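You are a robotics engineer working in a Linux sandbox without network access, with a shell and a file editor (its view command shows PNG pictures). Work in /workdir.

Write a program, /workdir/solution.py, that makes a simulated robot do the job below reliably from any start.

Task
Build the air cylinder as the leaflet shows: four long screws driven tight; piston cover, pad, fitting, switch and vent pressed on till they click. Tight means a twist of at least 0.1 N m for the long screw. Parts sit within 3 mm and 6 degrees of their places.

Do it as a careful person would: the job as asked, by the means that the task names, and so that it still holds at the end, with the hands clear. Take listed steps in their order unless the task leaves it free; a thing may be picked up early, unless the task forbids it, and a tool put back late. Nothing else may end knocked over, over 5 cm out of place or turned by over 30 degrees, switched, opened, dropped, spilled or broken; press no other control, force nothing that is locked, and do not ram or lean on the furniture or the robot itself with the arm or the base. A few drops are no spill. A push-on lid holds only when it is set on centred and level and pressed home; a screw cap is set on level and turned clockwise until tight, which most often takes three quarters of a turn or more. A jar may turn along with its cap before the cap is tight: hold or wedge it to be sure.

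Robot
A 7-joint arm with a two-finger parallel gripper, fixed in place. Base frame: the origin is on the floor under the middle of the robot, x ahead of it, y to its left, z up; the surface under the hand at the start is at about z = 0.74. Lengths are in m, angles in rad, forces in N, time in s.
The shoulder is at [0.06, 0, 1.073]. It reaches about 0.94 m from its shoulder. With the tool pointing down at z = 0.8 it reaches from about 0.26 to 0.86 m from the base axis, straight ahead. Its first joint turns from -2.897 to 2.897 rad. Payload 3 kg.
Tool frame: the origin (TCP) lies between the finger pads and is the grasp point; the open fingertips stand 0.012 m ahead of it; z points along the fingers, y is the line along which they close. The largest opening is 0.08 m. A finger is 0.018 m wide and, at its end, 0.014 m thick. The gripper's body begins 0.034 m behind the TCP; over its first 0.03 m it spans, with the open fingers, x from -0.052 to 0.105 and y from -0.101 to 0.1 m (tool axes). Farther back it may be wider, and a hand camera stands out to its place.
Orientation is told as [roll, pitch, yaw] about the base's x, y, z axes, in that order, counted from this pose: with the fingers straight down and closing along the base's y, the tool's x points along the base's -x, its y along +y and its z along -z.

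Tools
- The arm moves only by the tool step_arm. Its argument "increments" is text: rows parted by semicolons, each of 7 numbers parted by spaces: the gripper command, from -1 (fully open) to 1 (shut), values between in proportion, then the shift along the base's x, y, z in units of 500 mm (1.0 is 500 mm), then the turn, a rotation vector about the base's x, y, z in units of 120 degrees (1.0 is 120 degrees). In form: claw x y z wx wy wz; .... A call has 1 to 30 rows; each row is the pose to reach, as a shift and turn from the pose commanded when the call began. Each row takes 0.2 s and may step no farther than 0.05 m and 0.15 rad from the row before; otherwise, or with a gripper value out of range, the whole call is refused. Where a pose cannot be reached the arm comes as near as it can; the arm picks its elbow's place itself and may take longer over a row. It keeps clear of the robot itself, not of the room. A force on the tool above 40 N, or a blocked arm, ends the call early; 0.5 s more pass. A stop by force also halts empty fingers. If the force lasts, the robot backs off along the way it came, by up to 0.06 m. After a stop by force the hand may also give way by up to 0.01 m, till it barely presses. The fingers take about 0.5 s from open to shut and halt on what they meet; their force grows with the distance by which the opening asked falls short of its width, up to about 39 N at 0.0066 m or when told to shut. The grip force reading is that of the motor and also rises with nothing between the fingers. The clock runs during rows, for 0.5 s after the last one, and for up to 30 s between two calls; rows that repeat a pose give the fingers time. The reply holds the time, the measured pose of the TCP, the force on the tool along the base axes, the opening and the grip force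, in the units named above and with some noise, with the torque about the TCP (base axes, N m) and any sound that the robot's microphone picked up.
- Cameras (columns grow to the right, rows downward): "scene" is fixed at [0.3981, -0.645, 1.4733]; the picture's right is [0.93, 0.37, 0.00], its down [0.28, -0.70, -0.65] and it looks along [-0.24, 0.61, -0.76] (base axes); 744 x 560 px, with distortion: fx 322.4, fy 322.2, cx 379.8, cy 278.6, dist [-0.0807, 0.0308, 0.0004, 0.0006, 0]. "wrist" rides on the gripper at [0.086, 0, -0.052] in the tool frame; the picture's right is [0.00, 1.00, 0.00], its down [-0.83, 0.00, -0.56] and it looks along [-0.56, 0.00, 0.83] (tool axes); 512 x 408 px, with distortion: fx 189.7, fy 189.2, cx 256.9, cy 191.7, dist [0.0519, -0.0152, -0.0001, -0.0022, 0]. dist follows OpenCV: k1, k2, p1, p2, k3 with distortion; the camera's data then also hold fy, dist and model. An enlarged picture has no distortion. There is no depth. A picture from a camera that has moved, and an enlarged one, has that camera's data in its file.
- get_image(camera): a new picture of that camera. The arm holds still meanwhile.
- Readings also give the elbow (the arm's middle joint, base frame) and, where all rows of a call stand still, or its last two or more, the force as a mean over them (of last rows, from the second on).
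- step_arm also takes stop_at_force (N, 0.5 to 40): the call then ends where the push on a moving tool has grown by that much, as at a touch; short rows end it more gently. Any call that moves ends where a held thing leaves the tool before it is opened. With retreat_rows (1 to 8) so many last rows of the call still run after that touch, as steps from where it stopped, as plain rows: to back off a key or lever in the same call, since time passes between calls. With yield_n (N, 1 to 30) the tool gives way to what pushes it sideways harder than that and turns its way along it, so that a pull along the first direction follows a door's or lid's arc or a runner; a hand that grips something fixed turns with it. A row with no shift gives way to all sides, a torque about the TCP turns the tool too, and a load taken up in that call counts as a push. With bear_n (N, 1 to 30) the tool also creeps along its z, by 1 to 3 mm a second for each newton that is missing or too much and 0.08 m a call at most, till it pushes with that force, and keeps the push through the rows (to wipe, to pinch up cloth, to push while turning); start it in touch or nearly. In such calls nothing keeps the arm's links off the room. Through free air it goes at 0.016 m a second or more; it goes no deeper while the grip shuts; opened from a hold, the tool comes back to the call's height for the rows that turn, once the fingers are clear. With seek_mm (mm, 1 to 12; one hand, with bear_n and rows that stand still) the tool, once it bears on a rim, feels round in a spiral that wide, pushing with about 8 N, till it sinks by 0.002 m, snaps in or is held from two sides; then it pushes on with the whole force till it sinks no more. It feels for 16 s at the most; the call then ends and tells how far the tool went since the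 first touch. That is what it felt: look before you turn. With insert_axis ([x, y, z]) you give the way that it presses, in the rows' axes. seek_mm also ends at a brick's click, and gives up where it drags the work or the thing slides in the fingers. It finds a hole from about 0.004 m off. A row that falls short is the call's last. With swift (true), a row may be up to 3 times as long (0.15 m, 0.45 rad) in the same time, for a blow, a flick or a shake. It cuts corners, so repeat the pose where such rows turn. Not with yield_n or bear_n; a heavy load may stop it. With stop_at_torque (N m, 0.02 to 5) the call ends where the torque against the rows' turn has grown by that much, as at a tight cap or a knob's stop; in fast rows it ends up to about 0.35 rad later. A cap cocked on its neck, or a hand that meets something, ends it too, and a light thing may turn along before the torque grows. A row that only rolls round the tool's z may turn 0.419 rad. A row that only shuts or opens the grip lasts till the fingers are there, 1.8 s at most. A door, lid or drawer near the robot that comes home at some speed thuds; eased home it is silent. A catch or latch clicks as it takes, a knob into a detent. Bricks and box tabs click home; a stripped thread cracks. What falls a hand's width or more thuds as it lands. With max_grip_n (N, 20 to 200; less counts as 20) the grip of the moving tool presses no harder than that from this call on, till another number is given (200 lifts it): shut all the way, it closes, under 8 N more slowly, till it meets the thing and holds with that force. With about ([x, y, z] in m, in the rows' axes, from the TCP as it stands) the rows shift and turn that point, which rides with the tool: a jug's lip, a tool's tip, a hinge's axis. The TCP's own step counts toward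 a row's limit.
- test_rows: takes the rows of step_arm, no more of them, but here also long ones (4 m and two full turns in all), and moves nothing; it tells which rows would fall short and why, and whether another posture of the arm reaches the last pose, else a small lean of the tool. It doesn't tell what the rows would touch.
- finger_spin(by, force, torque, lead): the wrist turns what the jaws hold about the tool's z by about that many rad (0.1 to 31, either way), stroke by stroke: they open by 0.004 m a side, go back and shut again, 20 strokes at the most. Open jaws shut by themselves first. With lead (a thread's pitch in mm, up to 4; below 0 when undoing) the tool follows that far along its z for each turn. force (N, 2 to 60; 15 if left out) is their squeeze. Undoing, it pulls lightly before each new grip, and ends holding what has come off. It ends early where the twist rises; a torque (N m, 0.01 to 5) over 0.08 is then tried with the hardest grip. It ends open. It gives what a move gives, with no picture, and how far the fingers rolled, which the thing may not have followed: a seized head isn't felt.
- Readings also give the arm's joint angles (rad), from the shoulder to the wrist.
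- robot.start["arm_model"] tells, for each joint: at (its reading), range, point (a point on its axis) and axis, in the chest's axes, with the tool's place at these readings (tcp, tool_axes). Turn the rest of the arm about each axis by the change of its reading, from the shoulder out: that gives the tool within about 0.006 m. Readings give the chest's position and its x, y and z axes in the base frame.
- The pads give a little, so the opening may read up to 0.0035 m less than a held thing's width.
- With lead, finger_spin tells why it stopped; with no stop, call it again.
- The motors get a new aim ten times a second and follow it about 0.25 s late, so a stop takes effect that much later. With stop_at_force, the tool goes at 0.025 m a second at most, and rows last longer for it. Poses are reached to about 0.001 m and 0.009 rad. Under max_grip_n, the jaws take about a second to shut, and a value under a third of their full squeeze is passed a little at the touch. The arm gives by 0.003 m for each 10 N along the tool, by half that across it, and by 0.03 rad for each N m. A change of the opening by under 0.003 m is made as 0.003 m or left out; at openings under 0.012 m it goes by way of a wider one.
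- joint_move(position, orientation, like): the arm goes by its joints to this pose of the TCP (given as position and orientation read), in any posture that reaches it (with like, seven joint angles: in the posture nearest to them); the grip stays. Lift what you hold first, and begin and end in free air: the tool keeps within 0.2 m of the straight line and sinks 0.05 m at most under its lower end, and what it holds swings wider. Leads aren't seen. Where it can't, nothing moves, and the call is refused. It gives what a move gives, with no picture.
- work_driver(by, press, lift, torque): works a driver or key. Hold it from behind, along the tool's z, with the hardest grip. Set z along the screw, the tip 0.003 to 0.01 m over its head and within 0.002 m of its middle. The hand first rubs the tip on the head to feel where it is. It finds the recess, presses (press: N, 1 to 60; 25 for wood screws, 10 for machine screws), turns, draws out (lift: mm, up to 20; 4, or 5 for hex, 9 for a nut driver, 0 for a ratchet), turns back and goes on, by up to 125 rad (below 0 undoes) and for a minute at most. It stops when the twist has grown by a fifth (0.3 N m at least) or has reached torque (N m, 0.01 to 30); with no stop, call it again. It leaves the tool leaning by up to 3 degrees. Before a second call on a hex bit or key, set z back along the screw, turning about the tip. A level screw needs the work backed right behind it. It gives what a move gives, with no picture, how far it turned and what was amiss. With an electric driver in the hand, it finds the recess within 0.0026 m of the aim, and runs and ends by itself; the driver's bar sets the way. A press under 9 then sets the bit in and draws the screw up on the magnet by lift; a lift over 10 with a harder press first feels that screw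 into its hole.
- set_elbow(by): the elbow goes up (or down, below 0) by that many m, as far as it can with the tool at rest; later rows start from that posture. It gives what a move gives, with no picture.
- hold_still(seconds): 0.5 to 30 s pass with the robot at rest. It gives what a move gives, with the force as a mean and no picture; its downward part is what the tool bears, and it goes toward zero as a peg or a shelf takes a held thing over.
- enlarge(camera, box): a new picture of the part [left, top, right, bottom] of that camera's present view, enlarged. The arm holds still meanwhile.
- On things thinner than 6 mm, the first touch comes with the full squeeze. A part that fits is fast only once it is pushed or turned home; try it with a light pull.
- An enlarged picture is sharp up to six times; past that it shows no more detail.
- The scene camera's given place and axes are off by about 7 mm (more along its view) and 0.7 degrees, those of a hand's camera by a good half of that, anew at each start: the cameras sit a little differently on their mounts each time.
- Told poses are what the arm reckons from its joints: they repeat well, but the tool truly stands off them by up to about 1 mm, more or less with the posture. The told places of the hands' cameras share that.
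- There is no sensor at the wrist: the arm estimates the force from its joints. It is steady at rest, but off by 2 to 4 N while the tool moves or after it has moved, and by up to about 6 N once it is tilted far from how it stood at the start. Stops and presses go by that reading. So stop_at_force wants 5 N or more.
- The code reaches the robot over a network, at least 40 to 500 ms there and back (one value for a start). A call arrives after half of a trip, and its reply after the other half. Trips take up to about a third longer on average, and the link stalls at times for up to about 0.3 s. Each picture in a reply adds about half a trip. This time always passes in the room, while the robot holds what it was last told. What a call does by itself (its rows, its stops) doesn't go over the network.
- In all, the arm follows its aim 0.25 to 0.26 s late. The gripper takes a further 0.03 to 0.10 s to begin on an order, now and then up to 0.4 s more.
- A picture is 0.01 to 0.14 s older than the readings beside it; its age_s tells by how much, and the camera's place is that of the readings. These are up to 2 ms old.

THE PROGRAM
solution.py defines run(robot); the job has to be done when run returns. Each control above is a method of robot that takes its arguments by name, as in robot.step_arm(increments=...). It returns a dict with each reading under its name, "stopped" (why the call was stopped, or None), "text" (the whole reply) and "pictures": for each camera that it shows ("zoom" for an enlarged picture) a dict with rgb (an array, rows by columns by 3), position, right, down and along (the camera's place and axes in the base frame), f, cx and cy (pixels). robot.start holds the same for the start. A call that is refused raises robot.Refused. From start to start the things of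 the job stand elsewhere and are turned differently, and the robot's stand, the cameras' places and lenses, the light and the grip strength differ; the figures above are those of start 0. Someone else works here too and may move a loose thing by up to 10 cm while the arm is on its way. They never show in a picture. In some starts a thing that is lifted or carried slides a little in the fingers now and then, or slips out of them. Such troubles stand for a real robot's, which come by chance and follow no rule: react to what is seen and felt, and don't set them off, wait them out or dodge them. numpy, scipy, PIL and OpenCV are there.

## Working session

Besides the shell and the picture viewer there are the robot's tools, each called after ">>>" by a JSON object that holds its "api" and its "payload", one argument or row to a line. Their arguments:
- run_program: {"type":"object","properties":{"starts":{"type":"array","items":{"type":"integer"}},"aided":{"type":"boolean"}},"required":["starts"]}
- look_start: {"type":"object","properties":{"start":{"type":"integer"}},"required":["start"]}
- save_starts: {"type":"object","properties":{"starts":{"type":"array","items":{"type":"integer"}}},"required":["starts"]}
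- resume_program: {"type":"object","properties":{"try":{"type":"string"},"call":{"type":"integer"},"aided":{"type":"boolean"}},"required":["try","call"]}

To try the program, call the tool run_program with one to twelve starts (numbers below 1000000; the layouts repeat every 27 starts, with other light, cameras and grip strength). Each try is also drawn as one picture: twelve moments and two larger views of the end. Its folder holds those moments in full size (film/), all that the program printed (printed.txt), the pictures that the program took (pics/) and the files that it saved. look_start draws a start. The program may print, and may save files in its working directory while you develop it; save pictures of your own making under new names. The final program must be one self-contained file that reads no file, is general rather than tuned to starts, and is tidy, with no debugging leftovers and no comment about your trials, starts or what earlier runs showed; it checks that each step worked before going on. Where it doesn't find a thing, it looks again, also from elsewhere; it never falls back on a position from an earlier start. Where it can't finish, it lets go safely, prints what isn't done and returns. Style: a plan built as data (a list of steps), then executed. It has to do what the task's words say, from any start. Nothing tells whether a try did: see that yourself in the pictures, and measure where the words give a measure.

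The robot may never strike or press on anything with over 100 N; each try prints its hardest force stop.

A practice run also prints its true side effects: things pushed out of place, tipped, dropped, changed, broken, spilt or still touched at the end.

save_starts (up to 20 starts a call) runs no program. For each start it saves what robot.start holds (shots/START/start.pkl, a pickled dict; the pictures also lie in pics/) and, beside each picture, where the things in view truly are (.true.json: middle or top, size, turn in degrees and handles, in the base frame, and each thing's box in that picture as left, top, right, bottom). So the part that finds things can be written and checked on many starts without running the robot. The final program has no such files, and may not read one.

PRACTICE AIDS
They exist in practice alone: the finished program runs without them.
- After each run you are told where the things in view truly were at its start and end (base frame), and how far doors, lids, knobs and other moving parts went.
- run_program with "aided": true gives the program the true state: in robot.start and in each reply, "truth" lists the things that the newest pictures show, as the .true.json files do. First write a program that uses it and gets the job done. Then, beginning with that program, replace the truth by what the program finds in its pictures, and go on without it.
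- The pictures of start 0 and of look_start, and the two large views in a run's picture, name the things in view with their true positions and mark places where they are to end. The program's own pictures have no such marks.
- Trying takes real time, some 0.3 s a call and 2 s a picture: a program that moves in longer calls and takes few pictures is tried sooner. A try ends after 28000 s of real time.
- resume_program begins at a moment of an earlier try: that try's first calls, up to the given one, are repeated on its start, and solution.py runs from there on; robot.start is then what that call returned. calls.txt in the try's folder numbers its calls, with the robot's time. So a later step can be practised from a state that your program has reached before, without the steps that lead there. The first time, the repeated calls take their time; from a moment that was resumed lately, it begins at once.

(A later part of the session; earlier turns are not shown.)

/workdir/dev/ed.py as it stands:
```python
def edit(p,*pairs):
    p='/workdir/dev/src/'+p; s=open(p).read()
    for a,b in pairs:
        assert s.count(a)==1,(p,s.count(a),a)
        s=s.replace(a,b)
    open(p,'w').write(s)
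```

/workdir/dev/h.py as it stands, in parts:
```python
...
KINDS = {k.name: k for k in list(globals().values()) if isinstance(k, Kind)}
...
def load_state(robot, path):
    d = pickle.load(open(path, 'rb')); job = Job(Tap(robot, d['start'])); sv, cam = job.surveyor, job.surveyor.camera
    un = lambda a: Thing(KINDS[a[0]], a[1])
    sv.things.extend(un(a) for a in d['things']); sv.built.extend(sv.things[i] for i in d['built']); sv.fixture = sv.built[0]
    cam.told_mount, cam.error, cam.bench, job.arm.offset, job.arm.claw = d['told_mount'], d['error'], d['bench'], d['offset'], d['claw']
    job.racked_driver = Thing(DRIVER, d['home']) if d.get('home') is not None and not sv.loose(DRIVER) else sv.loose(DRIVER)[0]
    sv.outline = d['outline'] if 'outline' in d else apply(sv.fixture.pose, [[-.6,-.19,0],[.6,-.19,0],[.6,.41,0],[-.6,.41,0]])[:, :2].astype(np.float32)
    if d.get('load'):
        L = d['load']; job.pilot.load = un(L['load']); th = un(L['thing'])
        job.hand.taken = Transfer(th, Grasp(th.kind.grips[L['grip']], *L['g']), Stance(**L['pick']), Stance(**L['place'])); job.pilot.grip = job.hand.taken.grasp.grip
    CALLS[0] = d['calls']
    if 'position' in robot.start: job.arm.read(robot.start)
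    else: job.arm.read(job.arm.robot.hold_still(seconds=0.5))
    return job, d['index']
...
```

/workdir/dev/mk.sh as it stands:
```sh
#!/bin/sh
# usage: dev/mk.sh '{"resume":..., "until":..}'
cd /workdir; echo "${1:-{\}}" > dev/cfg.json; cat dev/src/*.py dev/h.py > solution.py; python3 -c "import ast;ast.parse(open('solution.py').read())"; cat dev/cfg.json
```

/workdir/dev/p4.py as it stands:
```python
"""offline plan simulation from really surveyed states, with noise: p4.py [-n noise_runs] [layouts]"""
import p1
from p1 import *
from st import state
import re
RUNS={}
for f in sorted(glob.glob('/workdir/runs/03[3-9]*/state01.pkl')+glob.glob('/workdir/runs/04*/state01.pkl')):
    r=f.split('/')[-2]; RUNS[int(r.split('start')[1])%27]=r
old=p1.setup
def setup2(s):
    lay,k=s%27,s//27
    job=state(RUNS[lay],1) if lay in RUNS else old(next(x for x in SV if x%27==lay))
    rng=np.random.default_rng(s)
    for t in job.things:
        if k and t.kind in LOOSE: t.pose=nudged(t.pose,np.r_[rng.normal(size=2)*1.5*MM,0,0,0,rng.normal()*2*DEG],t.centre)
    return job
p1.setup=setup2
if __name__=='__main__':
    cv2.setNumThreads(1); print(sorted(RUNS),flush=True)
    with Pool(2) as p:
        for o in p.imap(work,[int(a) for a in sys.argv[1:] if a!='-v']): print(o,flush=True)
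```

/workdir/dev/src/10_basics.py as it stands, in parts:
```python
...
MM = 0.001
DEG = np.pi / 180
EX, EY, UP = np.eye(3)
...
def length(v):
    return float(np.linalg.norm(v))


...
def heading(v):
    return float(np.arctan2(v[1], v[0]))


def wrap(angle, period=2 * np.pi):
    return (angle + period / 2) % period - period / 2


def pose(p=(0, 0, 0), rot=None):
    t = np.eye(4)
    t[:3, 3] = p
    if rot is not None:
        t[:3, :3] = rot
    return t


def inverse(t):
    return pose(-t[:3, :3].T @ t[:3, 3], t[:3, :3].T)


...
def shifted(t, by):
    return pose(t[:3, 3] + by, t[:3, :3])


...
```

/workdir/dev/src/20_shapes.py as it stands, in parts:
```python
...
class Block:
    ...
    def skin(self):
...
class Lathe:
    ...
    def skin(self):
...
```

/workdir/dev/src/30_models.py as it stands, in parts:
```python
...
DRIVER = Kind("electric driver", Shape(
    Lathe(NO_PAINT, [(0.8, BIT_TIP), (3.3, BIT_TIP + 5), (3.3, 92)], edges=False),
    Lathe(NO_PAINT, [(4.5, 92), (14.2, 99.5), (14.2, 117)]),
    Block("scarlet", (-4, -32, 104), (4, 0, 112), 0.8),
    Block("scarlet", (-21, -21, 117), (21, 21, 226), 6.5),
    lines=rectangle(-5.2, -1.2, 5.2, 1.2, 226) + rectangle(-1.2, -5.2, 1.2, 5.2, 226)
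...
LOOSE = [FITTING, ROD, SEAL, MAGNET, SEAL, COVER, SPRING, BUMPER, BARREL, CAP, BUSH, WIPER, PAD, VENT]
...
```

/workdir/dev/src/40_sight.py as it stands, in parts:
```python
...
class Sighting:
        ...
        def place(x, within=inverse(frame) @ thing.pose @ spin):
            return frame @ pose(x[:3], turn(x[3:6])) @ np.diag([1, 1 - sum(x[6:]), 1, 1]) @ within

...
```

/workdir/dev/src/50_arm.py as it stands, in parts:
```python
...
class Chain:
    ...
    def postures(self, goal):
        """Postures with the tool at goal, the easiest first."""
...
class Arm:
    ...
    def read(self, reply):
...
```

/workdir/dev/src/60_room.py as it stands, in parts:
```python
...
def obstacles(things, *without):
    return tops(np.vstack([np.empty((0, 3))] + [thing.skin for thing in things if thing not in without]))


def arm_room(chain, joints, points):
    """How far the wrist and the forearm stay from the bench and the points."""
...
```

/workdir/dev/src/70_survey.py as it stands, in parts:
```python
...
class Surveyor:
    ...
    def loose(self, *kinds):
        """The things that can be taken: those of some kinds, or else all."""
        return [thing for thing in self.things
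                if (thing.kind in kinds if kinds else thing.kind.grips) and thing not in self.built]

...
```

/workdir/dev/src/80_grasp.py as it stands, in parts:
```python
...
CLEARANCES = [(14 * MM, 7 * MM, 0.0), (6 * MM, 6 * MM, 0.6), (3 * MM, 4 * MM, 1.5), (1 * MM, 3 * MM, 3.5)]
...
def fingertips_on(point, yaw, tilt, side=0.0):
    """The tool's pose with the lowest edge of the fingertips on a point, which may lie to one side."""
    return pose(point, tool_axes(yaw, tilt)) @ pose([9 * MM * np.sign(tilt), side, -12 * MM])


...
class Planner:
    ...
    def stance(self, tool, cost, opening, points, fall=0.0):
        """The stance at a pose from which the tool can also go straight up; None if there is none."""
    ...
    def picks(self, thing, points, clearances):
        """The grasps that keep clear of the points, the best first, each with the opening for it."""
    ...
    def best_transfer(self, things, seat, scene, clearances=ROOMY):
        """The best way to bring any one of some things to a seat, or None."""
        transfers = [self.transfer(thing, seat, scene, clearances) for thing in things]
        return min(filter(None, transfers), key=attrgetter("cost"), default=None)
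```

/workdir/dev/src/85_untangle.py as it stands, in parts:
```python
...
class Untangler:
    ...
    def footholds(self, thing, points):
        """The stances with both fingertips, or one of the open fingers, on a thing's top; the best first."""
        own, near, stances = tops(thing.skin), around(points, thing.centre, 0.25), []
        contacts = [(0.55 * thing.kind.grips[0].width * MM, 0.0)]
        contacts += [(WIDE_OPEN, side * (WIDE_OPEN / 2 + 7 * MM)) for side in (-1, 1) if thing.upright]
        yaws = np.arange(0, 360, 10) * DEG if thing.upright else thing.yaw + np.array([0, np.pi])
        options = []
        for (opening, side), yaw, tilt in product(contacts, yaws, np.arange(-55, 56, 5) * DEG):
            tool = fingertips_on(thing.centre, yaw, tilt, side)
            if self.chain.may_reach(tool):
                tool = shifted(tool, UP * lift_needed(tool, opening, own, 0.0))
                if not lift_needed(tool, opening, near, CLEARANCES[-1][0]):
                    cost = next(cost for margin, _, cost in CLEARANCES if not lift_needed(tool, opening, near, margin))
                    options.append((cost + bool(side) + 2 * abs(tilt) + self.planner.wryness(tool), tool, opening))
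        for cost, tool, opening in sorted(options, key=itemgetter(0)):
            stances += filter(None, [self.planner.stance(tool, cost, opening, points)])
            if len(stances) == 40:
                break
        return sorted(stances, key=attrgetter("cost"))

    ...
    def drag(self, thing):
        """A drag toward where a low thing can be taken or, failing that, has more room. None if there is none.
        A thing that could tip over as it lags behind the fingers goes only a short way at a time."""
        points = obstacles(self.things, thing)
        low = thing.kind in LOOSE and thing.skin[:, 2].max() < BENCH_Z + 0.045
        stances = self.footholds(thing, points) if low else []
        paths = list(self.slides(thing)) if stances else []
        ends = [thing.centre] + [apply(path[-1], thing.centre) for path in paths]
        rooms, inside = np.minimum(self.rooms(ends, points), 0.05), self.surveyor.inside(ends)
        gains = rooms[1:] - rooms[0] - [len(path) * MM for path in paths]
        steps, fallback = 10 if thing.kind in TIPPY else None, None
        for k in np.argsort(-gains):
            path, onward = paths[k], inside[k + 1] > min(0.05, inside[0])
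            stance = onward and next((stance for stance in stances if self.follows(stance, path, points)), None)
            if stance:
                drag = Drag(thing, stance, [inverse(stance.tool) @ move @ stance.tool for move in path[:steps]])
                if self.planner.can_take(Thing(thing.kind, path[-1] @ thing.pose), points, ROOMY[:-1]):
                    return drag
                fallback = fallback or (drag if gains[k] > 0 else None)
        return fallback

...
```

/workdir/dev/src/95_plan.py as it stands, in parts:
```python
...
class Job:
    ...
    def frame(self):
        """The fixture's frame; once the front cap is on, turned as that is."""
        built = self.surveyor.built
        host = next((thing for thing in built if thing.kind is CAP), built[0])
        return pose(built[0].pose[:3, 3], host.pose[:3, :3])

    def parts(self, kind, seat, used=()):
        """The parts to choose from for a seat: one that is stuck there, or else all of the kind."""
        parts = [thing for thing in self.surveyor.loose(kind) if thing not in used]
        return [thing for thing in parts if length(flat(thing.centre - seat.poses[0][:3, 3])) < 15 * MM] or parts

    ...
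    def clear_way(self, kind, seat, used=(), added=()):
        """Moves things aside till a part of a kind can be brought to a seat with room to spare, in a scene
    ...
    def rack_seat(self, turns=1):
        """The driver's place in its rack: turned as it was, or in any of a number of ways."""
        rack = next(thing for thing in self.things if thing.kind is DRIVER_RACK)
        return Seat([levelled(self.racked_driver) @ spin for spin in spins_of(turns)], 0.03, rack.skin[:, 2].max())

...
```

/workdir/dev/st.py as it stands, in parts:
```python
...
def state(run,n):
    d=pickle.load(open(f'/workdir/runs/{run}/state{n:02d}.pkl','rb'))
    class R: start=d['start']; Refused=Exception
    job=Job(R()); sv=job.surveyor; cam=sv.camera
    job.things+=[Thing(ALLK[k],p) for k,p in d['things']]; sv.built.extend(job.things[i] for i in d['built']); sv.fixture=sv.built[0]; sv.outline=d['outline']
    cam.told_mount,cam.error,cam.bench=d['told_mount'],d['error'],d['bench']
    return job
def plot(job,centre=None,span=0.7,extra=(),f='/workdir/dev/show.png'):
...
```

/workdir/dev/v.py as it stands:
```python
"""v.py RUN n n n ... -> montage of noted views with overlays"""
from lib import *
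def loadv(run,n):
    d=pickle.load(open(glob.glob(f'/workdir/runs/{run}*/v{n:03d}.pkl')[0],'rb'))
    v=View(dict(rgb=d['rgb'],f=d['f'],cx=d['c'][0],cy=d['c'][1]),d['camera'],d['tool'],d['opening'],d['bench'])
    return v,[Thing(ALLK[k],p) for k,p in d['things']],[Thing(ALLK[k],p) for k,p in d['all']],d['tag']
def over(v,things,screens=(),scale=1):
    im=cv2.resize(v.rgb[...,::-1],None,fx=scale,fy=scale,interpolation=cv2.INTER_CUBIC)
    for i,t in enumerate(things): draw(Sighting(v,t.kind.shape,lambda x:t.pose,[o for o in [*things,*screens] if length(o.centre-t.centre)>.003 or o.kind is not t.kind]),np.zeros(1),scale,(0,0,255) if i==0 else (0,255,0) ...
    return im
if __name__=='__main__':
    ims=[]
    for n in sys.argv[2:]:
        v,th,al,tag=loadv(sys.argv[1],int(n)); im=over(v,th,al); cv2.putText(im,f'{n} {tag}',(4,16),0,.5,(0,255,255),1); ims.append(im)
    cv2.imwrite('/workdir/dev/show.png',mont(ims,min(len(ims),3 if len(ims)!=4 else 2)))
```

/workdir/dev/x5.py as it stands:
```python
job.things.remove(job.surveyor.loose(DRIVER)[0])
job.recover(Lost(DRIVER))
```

```bash
cd /workdir/dev; export OMP_NUM_THREADS=1 OPENBLAS_NUM_THREADS=1; head -30 ../runs/038_start208/log.txt | cut -c1-150; cat > c7.py <<'EOF'
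from st import *
from v import loadv
job=state('038_start208',21); job.racked_driver=state('037_start208',21).surveyor.loose(DRIVER)[0]
d=job.surveyor.loose(DRIVER)[0]; plot(job,d.centre,0.35)
pts=obstacles(job.things,d); ch=job.arm.chain
print(d.centre,d.pose.round(2))
for g,o in job.planner.picks(d,pts,CLEARANCES):
    qs=ch.postures(g.tool)
    print(g.grip.point,round(g.cost,2),round(np.degrees(np.arctan2(g.tool[2,0],-g.tool[2,2]))),round(np.degrees(heading(g.tool[:3,1]))),[round(arm_room(ch,q,pts),3) for q in qs],bool(job.planner.stance(g.tool,0,o,pts)),bool(job.planner.place(g.grip,g.hold,job.rack_seat(12),pts)))
EOF
python3 c7.py
```

```text
 610.4   found electric driver score=0.41 at=[729.83 365.26 761.69]
 610.4 == STATE 21 call 376 real 666: drive a long screw tight
 610.4 making room for electric driver 
 610.4 Drag vent cost=2.55 opening=8.80 tilt=10.00
 620.6   confirm vent score=0.41 shift=[-0.14 0.15 -0.00]
 620.6   confirm electric driver score=0.35 shift=[-0.27 0.01 0.02]
 622.5   confirm vent score=0.39 shift=[-0.11 -0.04 0.37] #1
 627.5    step_arm: stopped=stopped in row 5: the force on the tool changed by as much a F=[-0.20 0.60 3.90] 
 629.8 bearing force=[0.20 1.50 7.80]
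 633.4 dragged vent height=-0.22 push=7.70 force=[2.30 -2.50 6.60] went=[-64.40 23.00 0.20]
 634.8   confirm vent score=0.39 shift=[3.58 -0.74 0.13]
 634.8 rehearsed electric driver cost=NONE
 641.6   confirm electric driver score=0.52 shift=[-0.09 -0.25 1.17] #2
 641.6 TROUBLE the hand cannot get at the electric driver 
 641.6 rehearsed electric driver cost=NONE
 645.0   confirm electric driver score=0.46 shift=[-0.44 -0.07 1.05] #3
 645.0 TROUBLE the hand cannot get at the electric driver 
 645.0 rehearsed electric driver cost=NONE
 648.5   confirm electric driver score=0.48 shift=[-0.36 -0.42 0.66] #4
 648.5 TROUBLE the hand cannot get at the electric driver 
 648.5 rehearsed electric driver cost=NONE
 652.0   confirm electric driver score=0.46 shift=[-0.06 -0.32 0.81] #5
 652.0 TROUBLE the hand cannot get at the electric driver 
 652.0 rehearsed electric driver cost=NONE
 655.5   confirm electric driver score=0.41 shift=[0.08 -0.12 1.50] #6
 655.5 TROUBLE the hand cannot get at the electric driver 
 655.5 rehearsed electric driver cost=NONE
 658.8   confirm electric driver score=0.40 shift=[-0.58 0.21 1.49] #7
 658.8 TROUBLE the hand cannot get at the electric driver 
 658.8 rehearsed electric driver cost=NONE
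[0.7298 0.3653 0.7617] [[ 0.   -0.98 -0.18  0.75]
 [-0.01 -0.18  0.98  0.25]
 [-1.   -0.   -0.01  0.76]
 [ 0.    0.    0.    1.  ]]
```

View /workdir/dev/show.png

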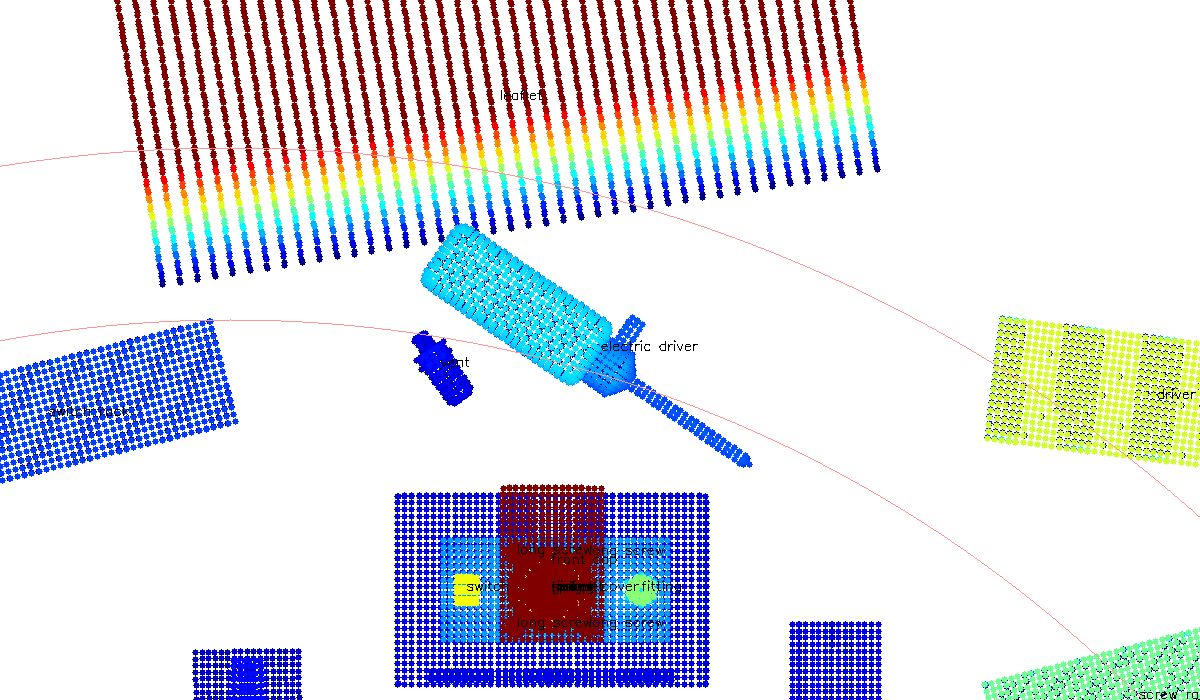

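```bash
cd /workdir; export OMP_NUM_THREADS=1 OPENBLAS_NUM_THREADS=1; python3 - <<'EOF'
import sys; sys.path.insert(0,'dev'); from ed import edit
edit('85_untangle.py',('low = thing.kind in LOOSE and thing.skin','low = (thing.kind in LOOSE or thing.tumbled) and thing.skin'),
('tool = fingertips_on(thing.centre, yaw, tilt, side)','tool = fingertips_on(thing.skin.mean(0), yaw, tilt, side)'))
EOF
cat > dev/c12.py <<'EOF'
from st import *
import time
tilt=lambda T:round(np.arctan2(T[2,0],-T[2,2])/DEG)
def sim(job):
    out=[]
    class H:
        def take(h,x): h.x=x
        def lay_down(h,st):
            x=h.x; old=x.thing.centre; x.thing.pose=shifted(st.tool,-UP*st.fall)@x.grasp.hold
            out.append('[aside %s %.1f/%.1f by %d]'%(x.thing.kind.name,x.pick.cost,x.place.cost,length(x.thing.centre-old)/MM))
        def drag(h,x):
            old=copy(x.thing); x.thing.pose=x.pick.tool@x.path[-1]@inverse(x.pick.tool)@old.pose
            out.append('[DRAG %s %.1f op%d t%d by %s tw %d]'%(old.kind.name,x.pick.cost,x.pick.opening/MM,tilt(x.pick.tool),np.round(job.frame()[:3,:3].T@(x.thing.centre-old.centre)/MM)[:2],wrap(x.thing.yaw-old.yaw)/DEG))
    job.hand=H(); return out
if __name__=='__main__':
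    job=state('038_start208',21); job.racked_driver=state('037_start208',21).surveyor.loose(DRIVER)[0]
    out=sim(job); t=time.time(); seat=job.rack_seat(12)
    x=job.clear_way(DRIVER,seat) or job.planner.best_transfer(job.parts(DRIVER,seat),seat,job.things,CLEARANCES)
    print(out, x and (x.grasp.grip.point,x.pick.cost,x.place.cost,tilt(x.pick.tool),tilt(x.place.tool),x.place.fall),time.time()-t)
    plot(job,job.surveyor.loose(DRIVER)[0].centre,0.45)
EOF
cd dev; python3 c12.py
```

```text
['[DRAG electric driver 2.1 op23 t10 by [ 57. -40.] tw -45]'] ((0, 0, 170), np.float64(1.7696515417534642), np.float64(1.1789743996251318), 0, -90, np.float64(0.020866855539910564)) 5.9481775760650635
```

```bash
cd /workdir; dev/mk.sh '{"resume":"/workdir/runs/037_start208/state21.pkl","exec":"/workdir/dev/x5.py"}'
```

```text
{"resume":"/workdir/runs/037_start208/state21.pkl","exec":"/workdir/dev/x5.py"}
```

>>> {"api": "resume_program", "payload": {
  "try": "037_start208",
  "call": 381
}}

```text
start 208: the program ran to its end; ended at 647 s after 11 calls; force stops 0; side effects: none; picture: runs/039_start208/film.png
truly, at the start (base frame, m): piston rod middle [0.388, 0.412, 0.818], turned 35.0 degrees; piston seal middle [0.283, 0.512, 0.744], turned -11.0 degrees; magnet ring middle [0.563, 0.186, 0.744], turned -42.0 degrees; piston seal middle [0.729, 0.286, 0.744], turned 152.0 degrees; return spring middle [0.365, 0.486, 0.76], turned -65.0 degrees; bumper ring middle [0.325, 0.392, 0.744], turned 71.0 degrees; barrel gasket middle [0.436, 0.362, 0.758], turned -44.0 degrees; cylinder barrel middle [0.794, 0.183, 0.79], turned -149.0 degrees; front cap middle [0.532, 0.236, 0.755], turned 12.0 degrees; rod bush middle [0.657, -0.009, 0.751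], turned -128.0 degrees; wiper ring middle [0.568, 0.114, 0.744], turned 142.0 degrees; piston cover middle [0.23, 0.569, 0.744], turned 27.0 degrees; stopper pad middle [0.866, -0.148, 0.751], turned 7.0 degrees; air fitting middle [0.725, 0.435, 0.748], turned 34.0 degrees; vent filter middle [0.658, 0.425, 0.748], turned -101.0 degrees; piston switch middle [0.54, 0.527, 0.775], turned -31.0 degrees
truly, at the end (base frame, m): piston rod middle [0.612, 0.286, 0.852], turned 14.0 degrees; bumper ring middle [0.612, 0.287, 0.865], turned 44.0 degrees; barrel gasket middle [0.612, 0.286, 0.776], turned -15.0 degrees; cylinder barrel middle [0.612, 0.286, 0.828], turned -134.0 degrees; front cap middle [0.622, 0.297, 0.884], turned -44.0 degrees; rod bush middle [0.657, -0.009, 0.751], turned -128.0 degrees; wiper ring middle [0.568, 0.114, 0.744], turned 142.0 degrees; stopper pad middle [0.866, -0.148, 0.751], turned 7.0 degrees; air fitting middle [0.648, 0.249, 0.781], turned -103.0 degrees; vent filter middle [0.666, 0.456, 0.748], turned -99.0 degrees; piston switch middle [0.576, 0.322, 0.787], turned -44.0 degrees; long screw middle [0.582, 0.286, 0.839], turned -3.0 degrees; long screw middle [0.612, 0.316, 0.839], turned 20.0 degrees; long screw middle [0.612, 0.257, 0.839], turned 28.0 degrees; long screw middle [0.641, 0.286, 0.839], turned -9.0 degrees; electric cross screwdriver middle [0.658, 0.42, 0.777], turned -92.0 degrees
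truly, parts that move: way bar (green end pushed in: it drives in; red: o slides from -5 (shut) to 5 (open) mm: 5 at the start, 5 to 5 on the way, 5 at the end; electric cross screwdriver shaft turns from 0 (shut) to 360 (open) degrees: 0.1 at the start, 0.1 to 0.1 on the way, 0.1 at the end
EXC ~~~~~~~~~~~^^^^^^^^^^^^^^^^^^^^^^^^^^^^^^^^^^^^^^^^^^^^
  File "solution.py", line 1408, in require
    raise Trouble(f"the arm was stopped on its way ({self.arm.stopped})")
<run_path>.Trouble: the arm was stopped on its way (the held thing left the tool; the commanded pose is now the measured one)

real 134 s {'joint_move': [6.0, 91.0], 'enlarge': [5.0, 7.0]} cpu 29
```

```bash
cd /workdir; cat runs/039_start208/log.txt | cut -c1-200 | head -30; cat runs/039_start208/calls.txt | tail -16; head -60 runs/039_start208/replies.txt | cut -c1-200; head -20 runs/038_start208/replies.txt | cut -c1-200
```

```text
 647.1    joint_move: stopped=the held thing left the tool; the commanded pose is now the  F=[0.30 -0.10 -1.10] 
 647.1 Traceback (most recent call last):
  File "solution.py", line 2667, in run
    if CFG.get('exec'): exec(open(CFG['exec']).read(), {**globals(), 'job': job})
                        ~~~~^^^^^^^^^^^^^^^^^^^^^^^^^^^^^^^^^^^^^^^^^^^^^^^^^^^^^
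  File "<string>", line 2, in <module>
  File "solution.py", line 2567, in recover
    self.surveyor.search_near([trouble.kind], self.arm.tool[:3, 3])
    ~~~~~~~~~~~~~~~~~~~~~~~~~^^^^^^^^^^^^^^^^^^^^^^^^^^^^^^^^^^^^^^
  File "solution.py", line 1560, in search_near
    self.pick_out(kinds, self.closer_views(spot, 0.2, 0.42), pose(spot), (0.25, 0.25))
    ~~~~~~~~~~~~~^^^^^^^^^^^^^^^^^^^^^^^^^^^^^^^^^^^^^^^^^^^^^^^^^^^^^^^^^^^^^^^^^^^^^
  File "solution.py", line 1543, in pick_out
    close = self.closer_views(spot, 0.13, 0.34)
  File "solution.py", line 1520, in closer_views
    return [self.look_from(apply(frame, [0, side * 0.25 * height, height]), corners, heading(out))
            ~~~~~~~~~~~~~~^^^^^^^^^^^^^^^^^^^^^^^^^^^^^^^^^^^^^^^^^^^^^^^^^^^^^^^^^^^^^^^^^^^^^^^^
  File "solution.py", line 1461, in look_from
    self.pilot.travel(tool, postures[0])
    ~~~~~~~~~~~~~~~~~^^^^^^^^^^^^^^^^^^^
  File "solution.py", line 1419, in travel
    self.require(arm.swing(self.chain.forward(leg)[0], leg))
    ~~~~~~~~~~~~^^^^^^^^^^^^^^^^^^^^^^^^^^^^^^^^^^^^^^^^^^^^
  File "solution.py", line 1408, in require
    raise Trouble(f"the arm was stopped on its way ({self.arm.stopped})")
<run_path>.Trouble: the arm was stopped on its way (the held thing left the tool; the commanded pose is now the measured one)

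377 598.7 s step_arm
378 600.7 s step_arm
379 602.1 s step_arm
380 604.6 s step_arm
381 607.6 s step_arm
382 610.4 s joint_move
383 610.5 s enlarge
384 612.0 s joint_move
385 612.1 s enlarge
386 632.3 s joint_move
387 632.4 s enlarge
388 633.8 s joint_move
389 633.9 s enlarge
390 645.4 s joint_move
391 645.5 s enlarge
392 647.1 s joint_move
--- 373 joint_move position=[0.6758814730549915, 0.23935891896161465, 1.0863170958336563] orientation=[0.26022125445381794, 0.34071060965184796, 0.5904655952255385] like=[0.29590892168804395, 0.703203
clock: 610.4
position: [0.6764, 0.2387, 1.0862]
orientation: [0.257, 0.335, 0.588]
ft_force: [-0.6, 0.9, -1.4]
moment: [-0.12, -0.41, -0.14]
gripper_width: 0.0418
grip_force: 27.6
joint angles: [0.29, 0.696, 0.042, 0.97, 0.143, 1.859, -0.204]
elbow: [0.314, 0.0788, 1.263]
chest position: [0.0001, 0.0001, 1.073]
chest axes: [[1.0, 0.0, -0.0001], [0.0, 1.0, 0.0], [0.0001, 0.0, 1.0]]
--- 374 enlarge camera=wrist box=[98, 11, 387, 241]
1.82 times; it has an f, cx and cy of its own
--- 375 joint_move position=[0.5926218858240142, 0.3911446522559199, 1.086242995225228] orientation=[-0.2602207096465142, 0.3407099952755559, 0.412965228513971] like=[0.7088452033460065, 0.70353558483
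clock: 612.0
position: [0.5931, 0.3912, 1.0866]
orientation: [-0.255, 0.344, 0.417]
ft_force: [-0.1, 0.5, -2.4]
moment: [0.03, -0.36, -0.04]
gripper_width: 0.0418
grip_force: 27.8
joint angles: [0.689, 0.707, 0.0, 0.953, -0.164, 1.874, 0.208]
elbow: [0.267, 0.1701, 1.2599]
chest position: [0.0001, 0.0002, 1.073]
chest axes: [[1.0, 0.0003, -0.0001], [-0.0003, 1.0, 0.0], [0.0001, 0.0, 1.0]]
--- 376 enlarge camera=wrist box=[127, 14, 413, 242]
1.84 times; it has an f, cx and cy of its own
--- 377 joint_move position=[0.6965776413072844, 0.3705385381532292, 1.029333950533846] orientation=[0.19831273843209607, 0.023132719363714527, 0.6449111867539833] like=[0.45796379237517143, 0.7028074
clock: 632.3
position: [0.6965, 0.3707, 1.03]
orientation: [0.196, 0.025, 0.644]
ft_force: [-1.3, 0.1, -3.4]
moment: [-0.12, -0.22, -0.07]
gripper_width: 0.0418
grip_force: 28.2
joint angles: [0.44, 0.703, 0.061, 1.136, 0.154, 1.36, -0.19]
elbow: [0.3, 0.1181, 1.261]
chest position: [-0.0, 0.0001, 1.073]
chest axes: [[1.0, -0.0002, 0.0], [0.0002, 1.0, 0.0], [0.0, 0.0, 1.0]]
--- 378 enlarge camera=wrist box=[148, 46, 354, 211]
2.52 times; it has an f, cx and cy of its own
--- 379 joint_move position=[0.6289949710193221, 0.4678050858662794, 1.0292738563981727] orientation=[-0.19831242334616897, 0.023132843155916794, 0.5697365966008717] like=[0.7579287293447137, 0.703092
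clock: 633.8
position: [0.6292, 0.4672, 1.029]
orientation: [-0.199, 0.023, 0.573]
ft_force: [0.5, -0.5, -3.5]
moment: [-0.32, -0.2, 0.1]
gripper_width: 0.0418
grip_force: 27.5
joint angles: [0.764, 0.702, -0.045, 1.143, -0.168, 1.356, 0.195]
elbow: [0.2548, 0.1822, 1.261]
chest position: [0.0001, 0.0002, 1.073]
chest axes: [[1.0, 0.0002, -0.0001], [-0.0002, 1.0, 0.0], [0.0001, 0.0, 1.0]]
--- 380 enlarge camera=wrist box=[159, 45, 366, 210]
2.51 times; it has an f, cx and cy of its own
--- 381 joint_move position=[0.7583078772941325, 0.22837875377968633, 1.0290957690302975] orientation=[0.19872822555422354, 0.026032610696971714, 0.43444906901677405] like=[0.24689093393913655, 0.6969
clock: 645.4
position: [0.7582, 0.2285, 1.0301]
orientation: [0.202, 0.028, 0.431]
--- 373 joint_move position=[0.7487002321073959, 0.1954933968295589, 1.1027565416212344] orientation=[0.20609767649025446, 0.10381116096956355, 0.4298137570266748] like=[0.2015302926290795, 0.70986034
clock: 608.8
position: [0.7489, 0.1951, 1.1032]
orientation: [0.205, 0.103, 0.433]
ft_force: [-0.1, -0.2, 1.3]
moment: [-0.17, -0.3, -0.01]
gripper_width: 0.0
grip_force: 21.5
joint angles: [0.18, 0.712, 0.08, 0.923, 0.129, 1.648, -0.176]
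elbow: [0.323, 0.0538, 1.259]
chest position: [0.0001, 0.0001, 1.073]
chest axes: [[1.0, -0.0001, -0.0001], [0.0001, 1.0, 0.0], [0.0001, 0.0, 1.0]]
--- 374 enlarge camera=wrist box=[106, 7, 384, 229]
1.89 times; it has an f, cx and cy of its own
--- 375 joint_move position=[0.6918570878507864, 0.33669365890737873, 1.1026942427952267] orientation=[-0.20609713370334615, 0.10380990095907627, 0.3357215138940456] like=[0.5653525657572349, 0.710209
clock: 610.4
position: [0.6921, 0.3367, 1.1024]
orientation: [-0.208, 0.105, 0.339]
ft_force: [-0.3, 0.1, 0.4]
moment: [-0.09, -0.11, -0.07]
```

View /workdir/runs/039_start208/film.png

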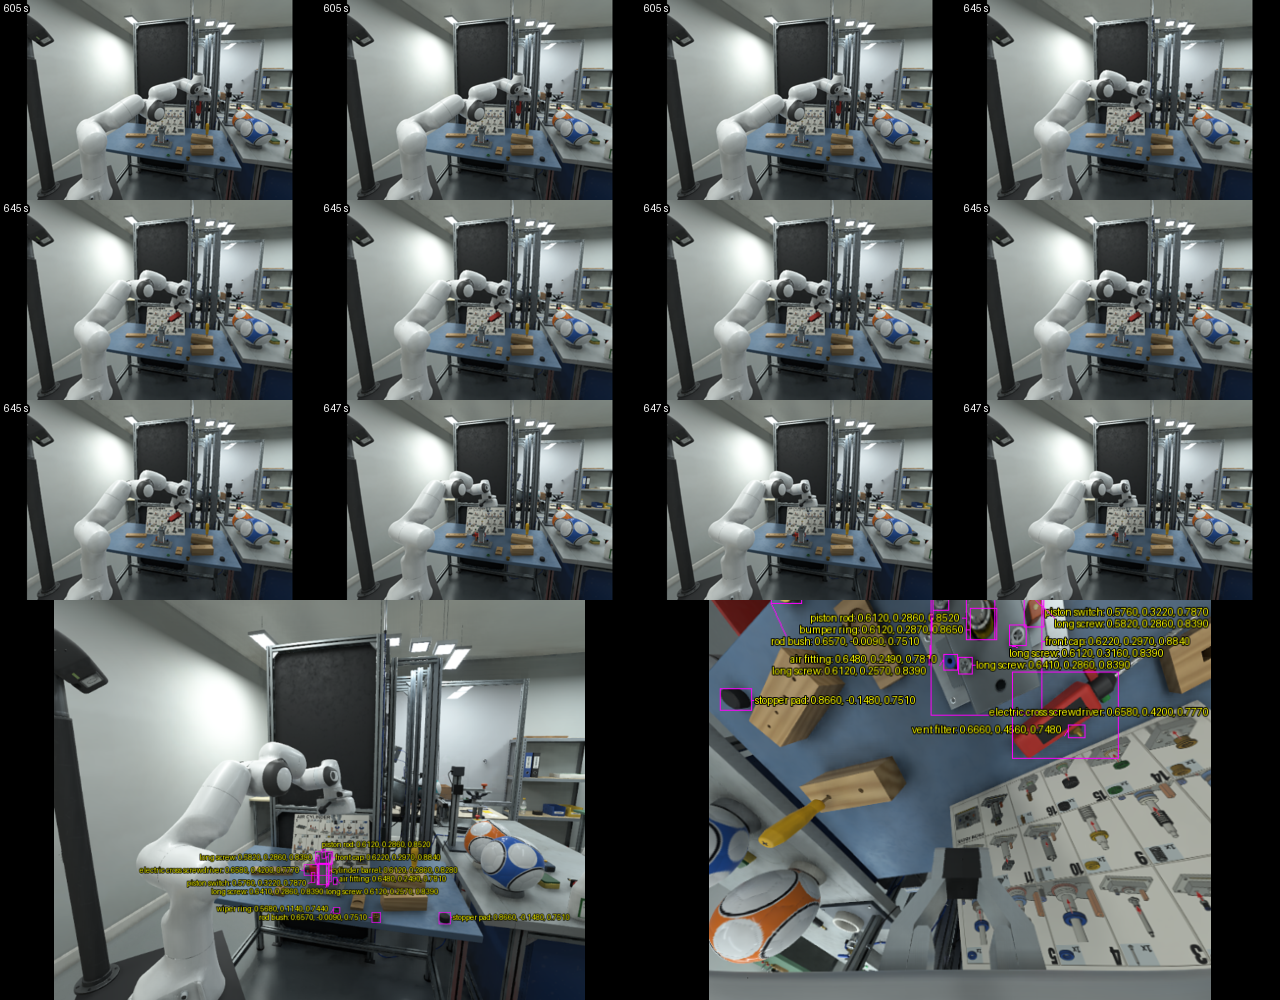

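```bash
cd /workdir; export OMP_NUM_THREADS=1 OPENBLAS_NUM_THREADS=1; python3 - <<'EOF'
s=open('dev/h.py').read()
s=s.replace("d.get('home') is not None and not sv.loose(DRIVER) else sv.loose(DRIVER)[0]\n","d.get('home') is not None and all(t.tumbled for t in sv.loose(DRIVER)) else sv.loose(DRIVER)[0]\n    sv.fallen.update(KINDS[k] for k in d.get('fallen', []))\n")
open('dev/h.py','w').write(s)
EOF
sed -n 378,392p runs/038_start208/calls.txt; dev/mk.sh '{"resume":"/workdir/runs/038_start208/state21.pkl"}'; nohup python3 dev/p4.py $(seq 27 53) > dev/p4.out 2>&1 &
```

```text
378 600.7 s step_arm
379 602.1 s step_arm
380 604.6 s step_arm
381 606.8 s step_arm
382 608.8 s joint_move
383 608.8 s enlarge
384 610.4 s joint_move
385 610.5 s enlarge
386 620.6 s joint_move
387 620.6 s enlarge
388 622.5 s step_arm
389 622.6 s enlarge
390 624.8 s step_arm
391 625.8 s step_arm
392 627.5 s step_arm
{"resume":"/workdir/runs/038_start208/state21.pkl"}
```

>>> {"api": "resume_program", "payload": {
  "try": "038_start208",
  "call": 387
}}

```text
start 208: the program ran to its end; ended at 1364 s after 226 calls; force stops 0; side effects: none; picture: runs/040_start208/film.png
truly, at the start (base frame, m): piston rod middle [0.388, 0.412, 0.818], turned 35.0 degrees; piston seal middle [0.283, 0.512, 0.744], turned -11.0 degrees; magnet ring middle [0.563, 0.186, 0.744], turned -42.0 degrees; piston seal middle [0.729, 0.286, 0.744], turned 152.0 degrees; return spring middle [0.365, 0.486, 0.76], turned -65.0 degrees; bumper ring middle [0.325, 0.392, 0.744], turned 71.0 degrees; barrel gasket middle [0.436, 0.362, 0.758], turned -44.0 degrees; cylinder barrel middle [0.794, 0.183, 0.79], turned -149.0 degrees; front cap middle [0.532, 0.236, 0.755], turned 12.0 degrees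; rod bush middle [0.657, -0.009, 0.751], turned -128.0 degrees; wiper ring middle [0.568, 0.114, 0.744], turned 142.0 degrees; piston cover middle [0.23, 0.569, 0.744], turned 27.0 degrees; stopper pad middle [0.866, -0.148, 0.751], turned 7.0 degrees; air fitting middle [0.725, 0.435, 0.748], turned 34.0 degrees; vent filter middle [0.658, 0.425, 0.748], turned -101.0 degrees; piston switch middle [0.54, 0.527, 0.775], turned -31.0 degrees
truly, at the end (base frame, m): piston rod middle [0.612, 0.286, 0.852], turned 14.0 degrees; barrel gasket middle [0.612, 0.286, 0.776], turned -15.0 degrees; cylinder barrel middle [0.612, 0.286, 0.828], turned -133.0 degrees; front cap middle [0.622, 0.297, 0.884], turned -45.0 degrees; rod bush middle [0.657, -0.009, 0.751], turned -128.0 degrees; wiper ring middle [0.568, 0.114, 0.744], turned 142.0 degrees; stopper pad middle [0.866, -0.148, 0.751], turned 7.0 degrees; air fitting middle [0.648, 0.249, 0.781], turned -103.0 degrees; vent filter middle [0.623, 0.394, 0.748], turned -149.0 degrees; piston switch middle [0.576, 0.322, 0.787], turned -44.0 degrees; long screw middle [0.582, 0.286, 0.839], turned -3.0 degrees; long screw middle [0.612, 0.316, 0.839], turned 29.0 degrees; long screw middle [0.612, 0.257, 0.839], turned 28.0 degrees; long screw middle [0.641, 0.286, 0.839], turned -9.0 degrees; electric cross screwdriver middle [0.674, 0.425, 0.761], turned 57.0 degrees; way bar (green end pushed in: it drives in; red: o middle [0.716, 0.398, 0.766], slid to 0.005 (shut -0.005, open 0.005)
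truly, parts that move: way bar (green end pushed in: it drives in; red: o slides from -5 (shut) to 5 (open) mm: 5 at the start, 5 to 5 on the way, 5 at the end; electric cross screwdriver shaft turns from 0 (shut) to 360 (open) degrees: 0.1 at the start, 0.1 to 0.1 on the way, 0.1 at the end
While trying to drive a long screw tight: things about the electric driver are not where they were.
While trying to drive a long screw tight: the arm was stopped on its way (the held thing left the tool; the commanded pose is now the measured one).
EXC 
    job.hold_driver(seat)
    ~~~~~~~~~~~~~~~^^^^^^
  File "solution.py", line 2554, in hold_driver
    self.find(DRIVER)
    ~~~~~~~~~^^^^^^^^
  File "solution.py", line 2497, in find
    raise DeadEnd(f"the {kind.name} is not to be seen")
<run_path>.DeadEnd: the electric driver is not to be seen

real 1524 s {'step_arm': [2.0, 16.0], 'joint_move': [113.0, 671.0], 'enlarge': [111.0, 123.0]} cpu 629
```

```bash
cd /workdir; cat runs/040_start208/log.txt | cut -c1-200 | head -20; sed -n 378,392p runs/040_start208/calls.txt; grep -m3 gripper_width runs/040_start208/replies.txt; cat dev/p4.out
```

```text
   0.0 == STATE 21 call 376 real 46: drive a long screw tight
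   0.0 making room for electric driver 
   0.0 Drag electric driver cost=2.09 opening=23.10 tilt=10.00
 636.0   confirm vent score=0.01 shift=[0.02 0.00 0.74] #1
 636.0   nearby electric driver here=0.06 there=0.08 shift=[-112.79 135.35 -0.64]
 636.0   confirm electric driver score=0.06 shift=[-0.64 0.00 0.01] #2
 668.9   found vent score=0.38 at=[657.06 424.26 748.32]
 695.3 TROUBLE things about the electric driver are not where they were 
 848.0    joint_move: stopped=the held thing left the tool; the commanded pose is now the  F=[22.20 -28.80 1.70] heard=thud
 848.0 TROUBLE the arm was stopped on its way (the held thing left the tool; the commanded pose is now the measured one) 
1363.6 Traceback (most recent call last):
  File "solution.py", line 2672, in run
    job.do(step)
    ~~~~~~^^^^^^
  File "solution.py", line 2581, in do
    return step.run(self)
           ~~~~~~~~^^^^^^
  File "solution.py", line 2395, in run
    job.hold_driver(seat)
    ~~~~~~~~~~~~~~~^^^^^^
378 600.7 s step_arm
379 602.1 s step_arm
380 604.6 s step_arm
381 607.6 s step_arm
382 610.4 s joint_move
383 610.5 s enlarge
384 612.1 s joint_move
385 612.2 s enlarge
386 622.2 s joint_move
387 622.3 s enlarge
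388 629.1 s step_arm
389 631.9 s joint_move
390 634.8 s joint_move
391 636.0 s step_arm
392 636.0 s enlarge
gripper_width: 0.0418
gripper_width: 0.0418
gripper_width: 0.0451
[1, 2, 4, 6, 7, 8, 10, 11, 12, 13, 14, 15, 16, 17, 18, 19, 20, 21, 22, 23, 24, 25, 26]
27 57s [DRAG vent 1.7 op8 t0 by [-23.  33.] tw 0]; [aside vent 1.3/0.1 by 549]; (37s); pad 3.7/0.2 t40/40 f3 0s; driver 0.2 t-15
28 33s [aside bush 0.6/0.0 by 869]; (16s); driver 0.3 t-10
29 72s [aside vent 3.9/0.4 by 442]; (46s); itting 3.6/3.8 t-26/65 f1 2s; **nopush seal slack:True remedy:barrel; **nopush magnet slack:True remedy:barrel; driver 0.1 t0
30 64s [aside rod 2.6/0.3 by 399]; [DRAG front cap 0.2 op31 t-5 by [  5. -19.] tw 45]; (40s); itting 3.1/1.1 t-26/65 f3 2s; **nopush seal slack:True remedy:barrel; **nopush magnet slack:True remedy:barrel; nt cap 3.1/0.7 t-25/-25 f1 1s; [DRAG bush 3.3 op80 t-30 by [ -5. -58.] tw 0]; (no wiper); tight; **vent NONE; driver 0.6 t-35
31 66s [aside barrel 0.0/0.0 by 635]; [aside seal 2.0/0.1 by 440]; [DRAG wiper 6.3 op80 t25 by [-97.  26.] tw 0]; (28s); itting 3.3/1.9 t-20/70 f4 3s; driver 0.0 t0
32 60s [DRAG pad 6.6 op19 t50 by [ 15. -57.] tw 0]; (30s); itting 3.5/2.3 t-11/80 f4 2s; vent 0.7/1.4 t37/-55 f0 8s; driver 0.2 t-5
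33 44s [aside magnet 0.1/0.1 by 296]; (20s); itting 4.6/1.0 t-20/70 f3 2s; driver 0.6 t-30
34 30s (11s); itting 3.5/1.1 t-15/75 f4 1s; driver 0.7 t-40
35 42s (18s); driver 0.0 t0
36 64s [aside fitting 0.4/0.1 by 159]; [aside front cap 2.1/0.1 by 508]; (40s); driver 0.1 t0
37 53s [aside rod 0.0/0.0 by 295]; (32s); itting 3.1/1.4 t-16/75 f4 1s; [DRAG pad 3.8 op80 t30 by [ 15. -57.] tw 0]; [DRAG pad 1.9 op80 t-20 by [ -5. -59.] tw 0]; driver 0.5 t-25
38 92s [aside vent 0.7/0.0 by 524]; (65s); nt cap 3.2/0.0 t37/30 f0 1s; driver 0.0 t0
39 108s [aside fitting 1.8/0.0 by 497]; [aside barrel 0.0/0.0 by 350]; [aside vent 0.5/0.3 by 614]; (88s); driver 0.1 t0
40 77s [aside rod 0.0/0.0 by 220]; [aside rod 0.0/0.0 by 210]; (51s); driver 0.2 t-5
41 41s (20s); nt cap 3.2/0.7 t19/10 f1 1s; driver 0.1 t0
42 33s (17s); driver 0.7 t-40
43 60s [aside front cap 1.8/0.7 by 426]; [aside vent 1.1/0.5 by 406]; (42s); itting 5.2/2.6 t-11/80 f4 1s; driver 0.1 t-10
44 59s [DRAG pad 1.3 op19 t0 by [ 33. -48.] tw 0]; [DRAG vent 1.7 op8 t0 by [ 4. 40.] tw 0]; [aside vent 1.4/0.0 by 573]; (43s); nt cap 3.6/0.7 t20/20 f0 0s; driver 0.2 t-5
45 40s (12s); itting 4.9/2.6 t-11/80 f4 2s; **nopush seal slack:True remedy:barrel; **nopush magnet slack:True remedy:barrel; nt cap 3.9/1.8 t33/30 f0 0s; [DRAG pad 5.2 op80 t-5 by [-59.  -5.] tw 0]; [DRAG pad 5.0 op80 t-5 by [-59.  -5.] tw 0]; [DRAG pad 3.3 op80 t0 by [-59.  -5.] tw 0]; pad 3.0/0.0 t5/5 f0 12s; driver 0.5 t-25
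46 48s [aside fitting 3.2/0.3 by 514]; [aside front cap 1.5/0.0 by 430]; (31s); itting 4.3/1.1 t-16/75 f4 2s; driver 0.5 t-30
47 36s (17s); vent 3.3/1.8 t33/-60 f0 1s; driver 0.1 t-15
48 54s [aside fitting 1.9/0.1 by 247]; (28s); **nopush seal slack:True remedy:front cap; **nopush magnet slack:True remedy:front cap; nt cap 3.2/0.8 t-29/-25 f1 1s; vent 1.0/2.8 t23/-70 f3 8s; driver 0.1 t-5
49 125s [aside seal 0.7/0.1 by 201]; [aside barrel 0.0/0.0 by 474]; [aside vent 0.3/0.1 by 340]; (99s); nt cap 4.1/0.1 t32/25 f2 1s; driver 0.2 t-15
50 52s (19s); itting 3.6/1.3 t-16/75 f4 5s; **nopush seal slack:True remedy:barrel; vent 2.4/1.1 t23/-70 f4 10s; driver 0.1 t0
51 50s [DRAG fitting 1.7 op8 t-5 by [-50. -49.] tw 0]; [DRAG front cap 0.2 op31 t0 by [-68.  18.] tw 45]; (28s); driver 0.1 t0
52 47s (20s); itting 3.4/1.1 t-21/70 f3 2s; **nopush seal slack:True remedy:front cap; **nopush magnet slack:True remedy:front cap; driver 0.1 t0
53 48s [aside barrel 0.0/0.1 by 522]; (31s); driver 0.5 t-30
```

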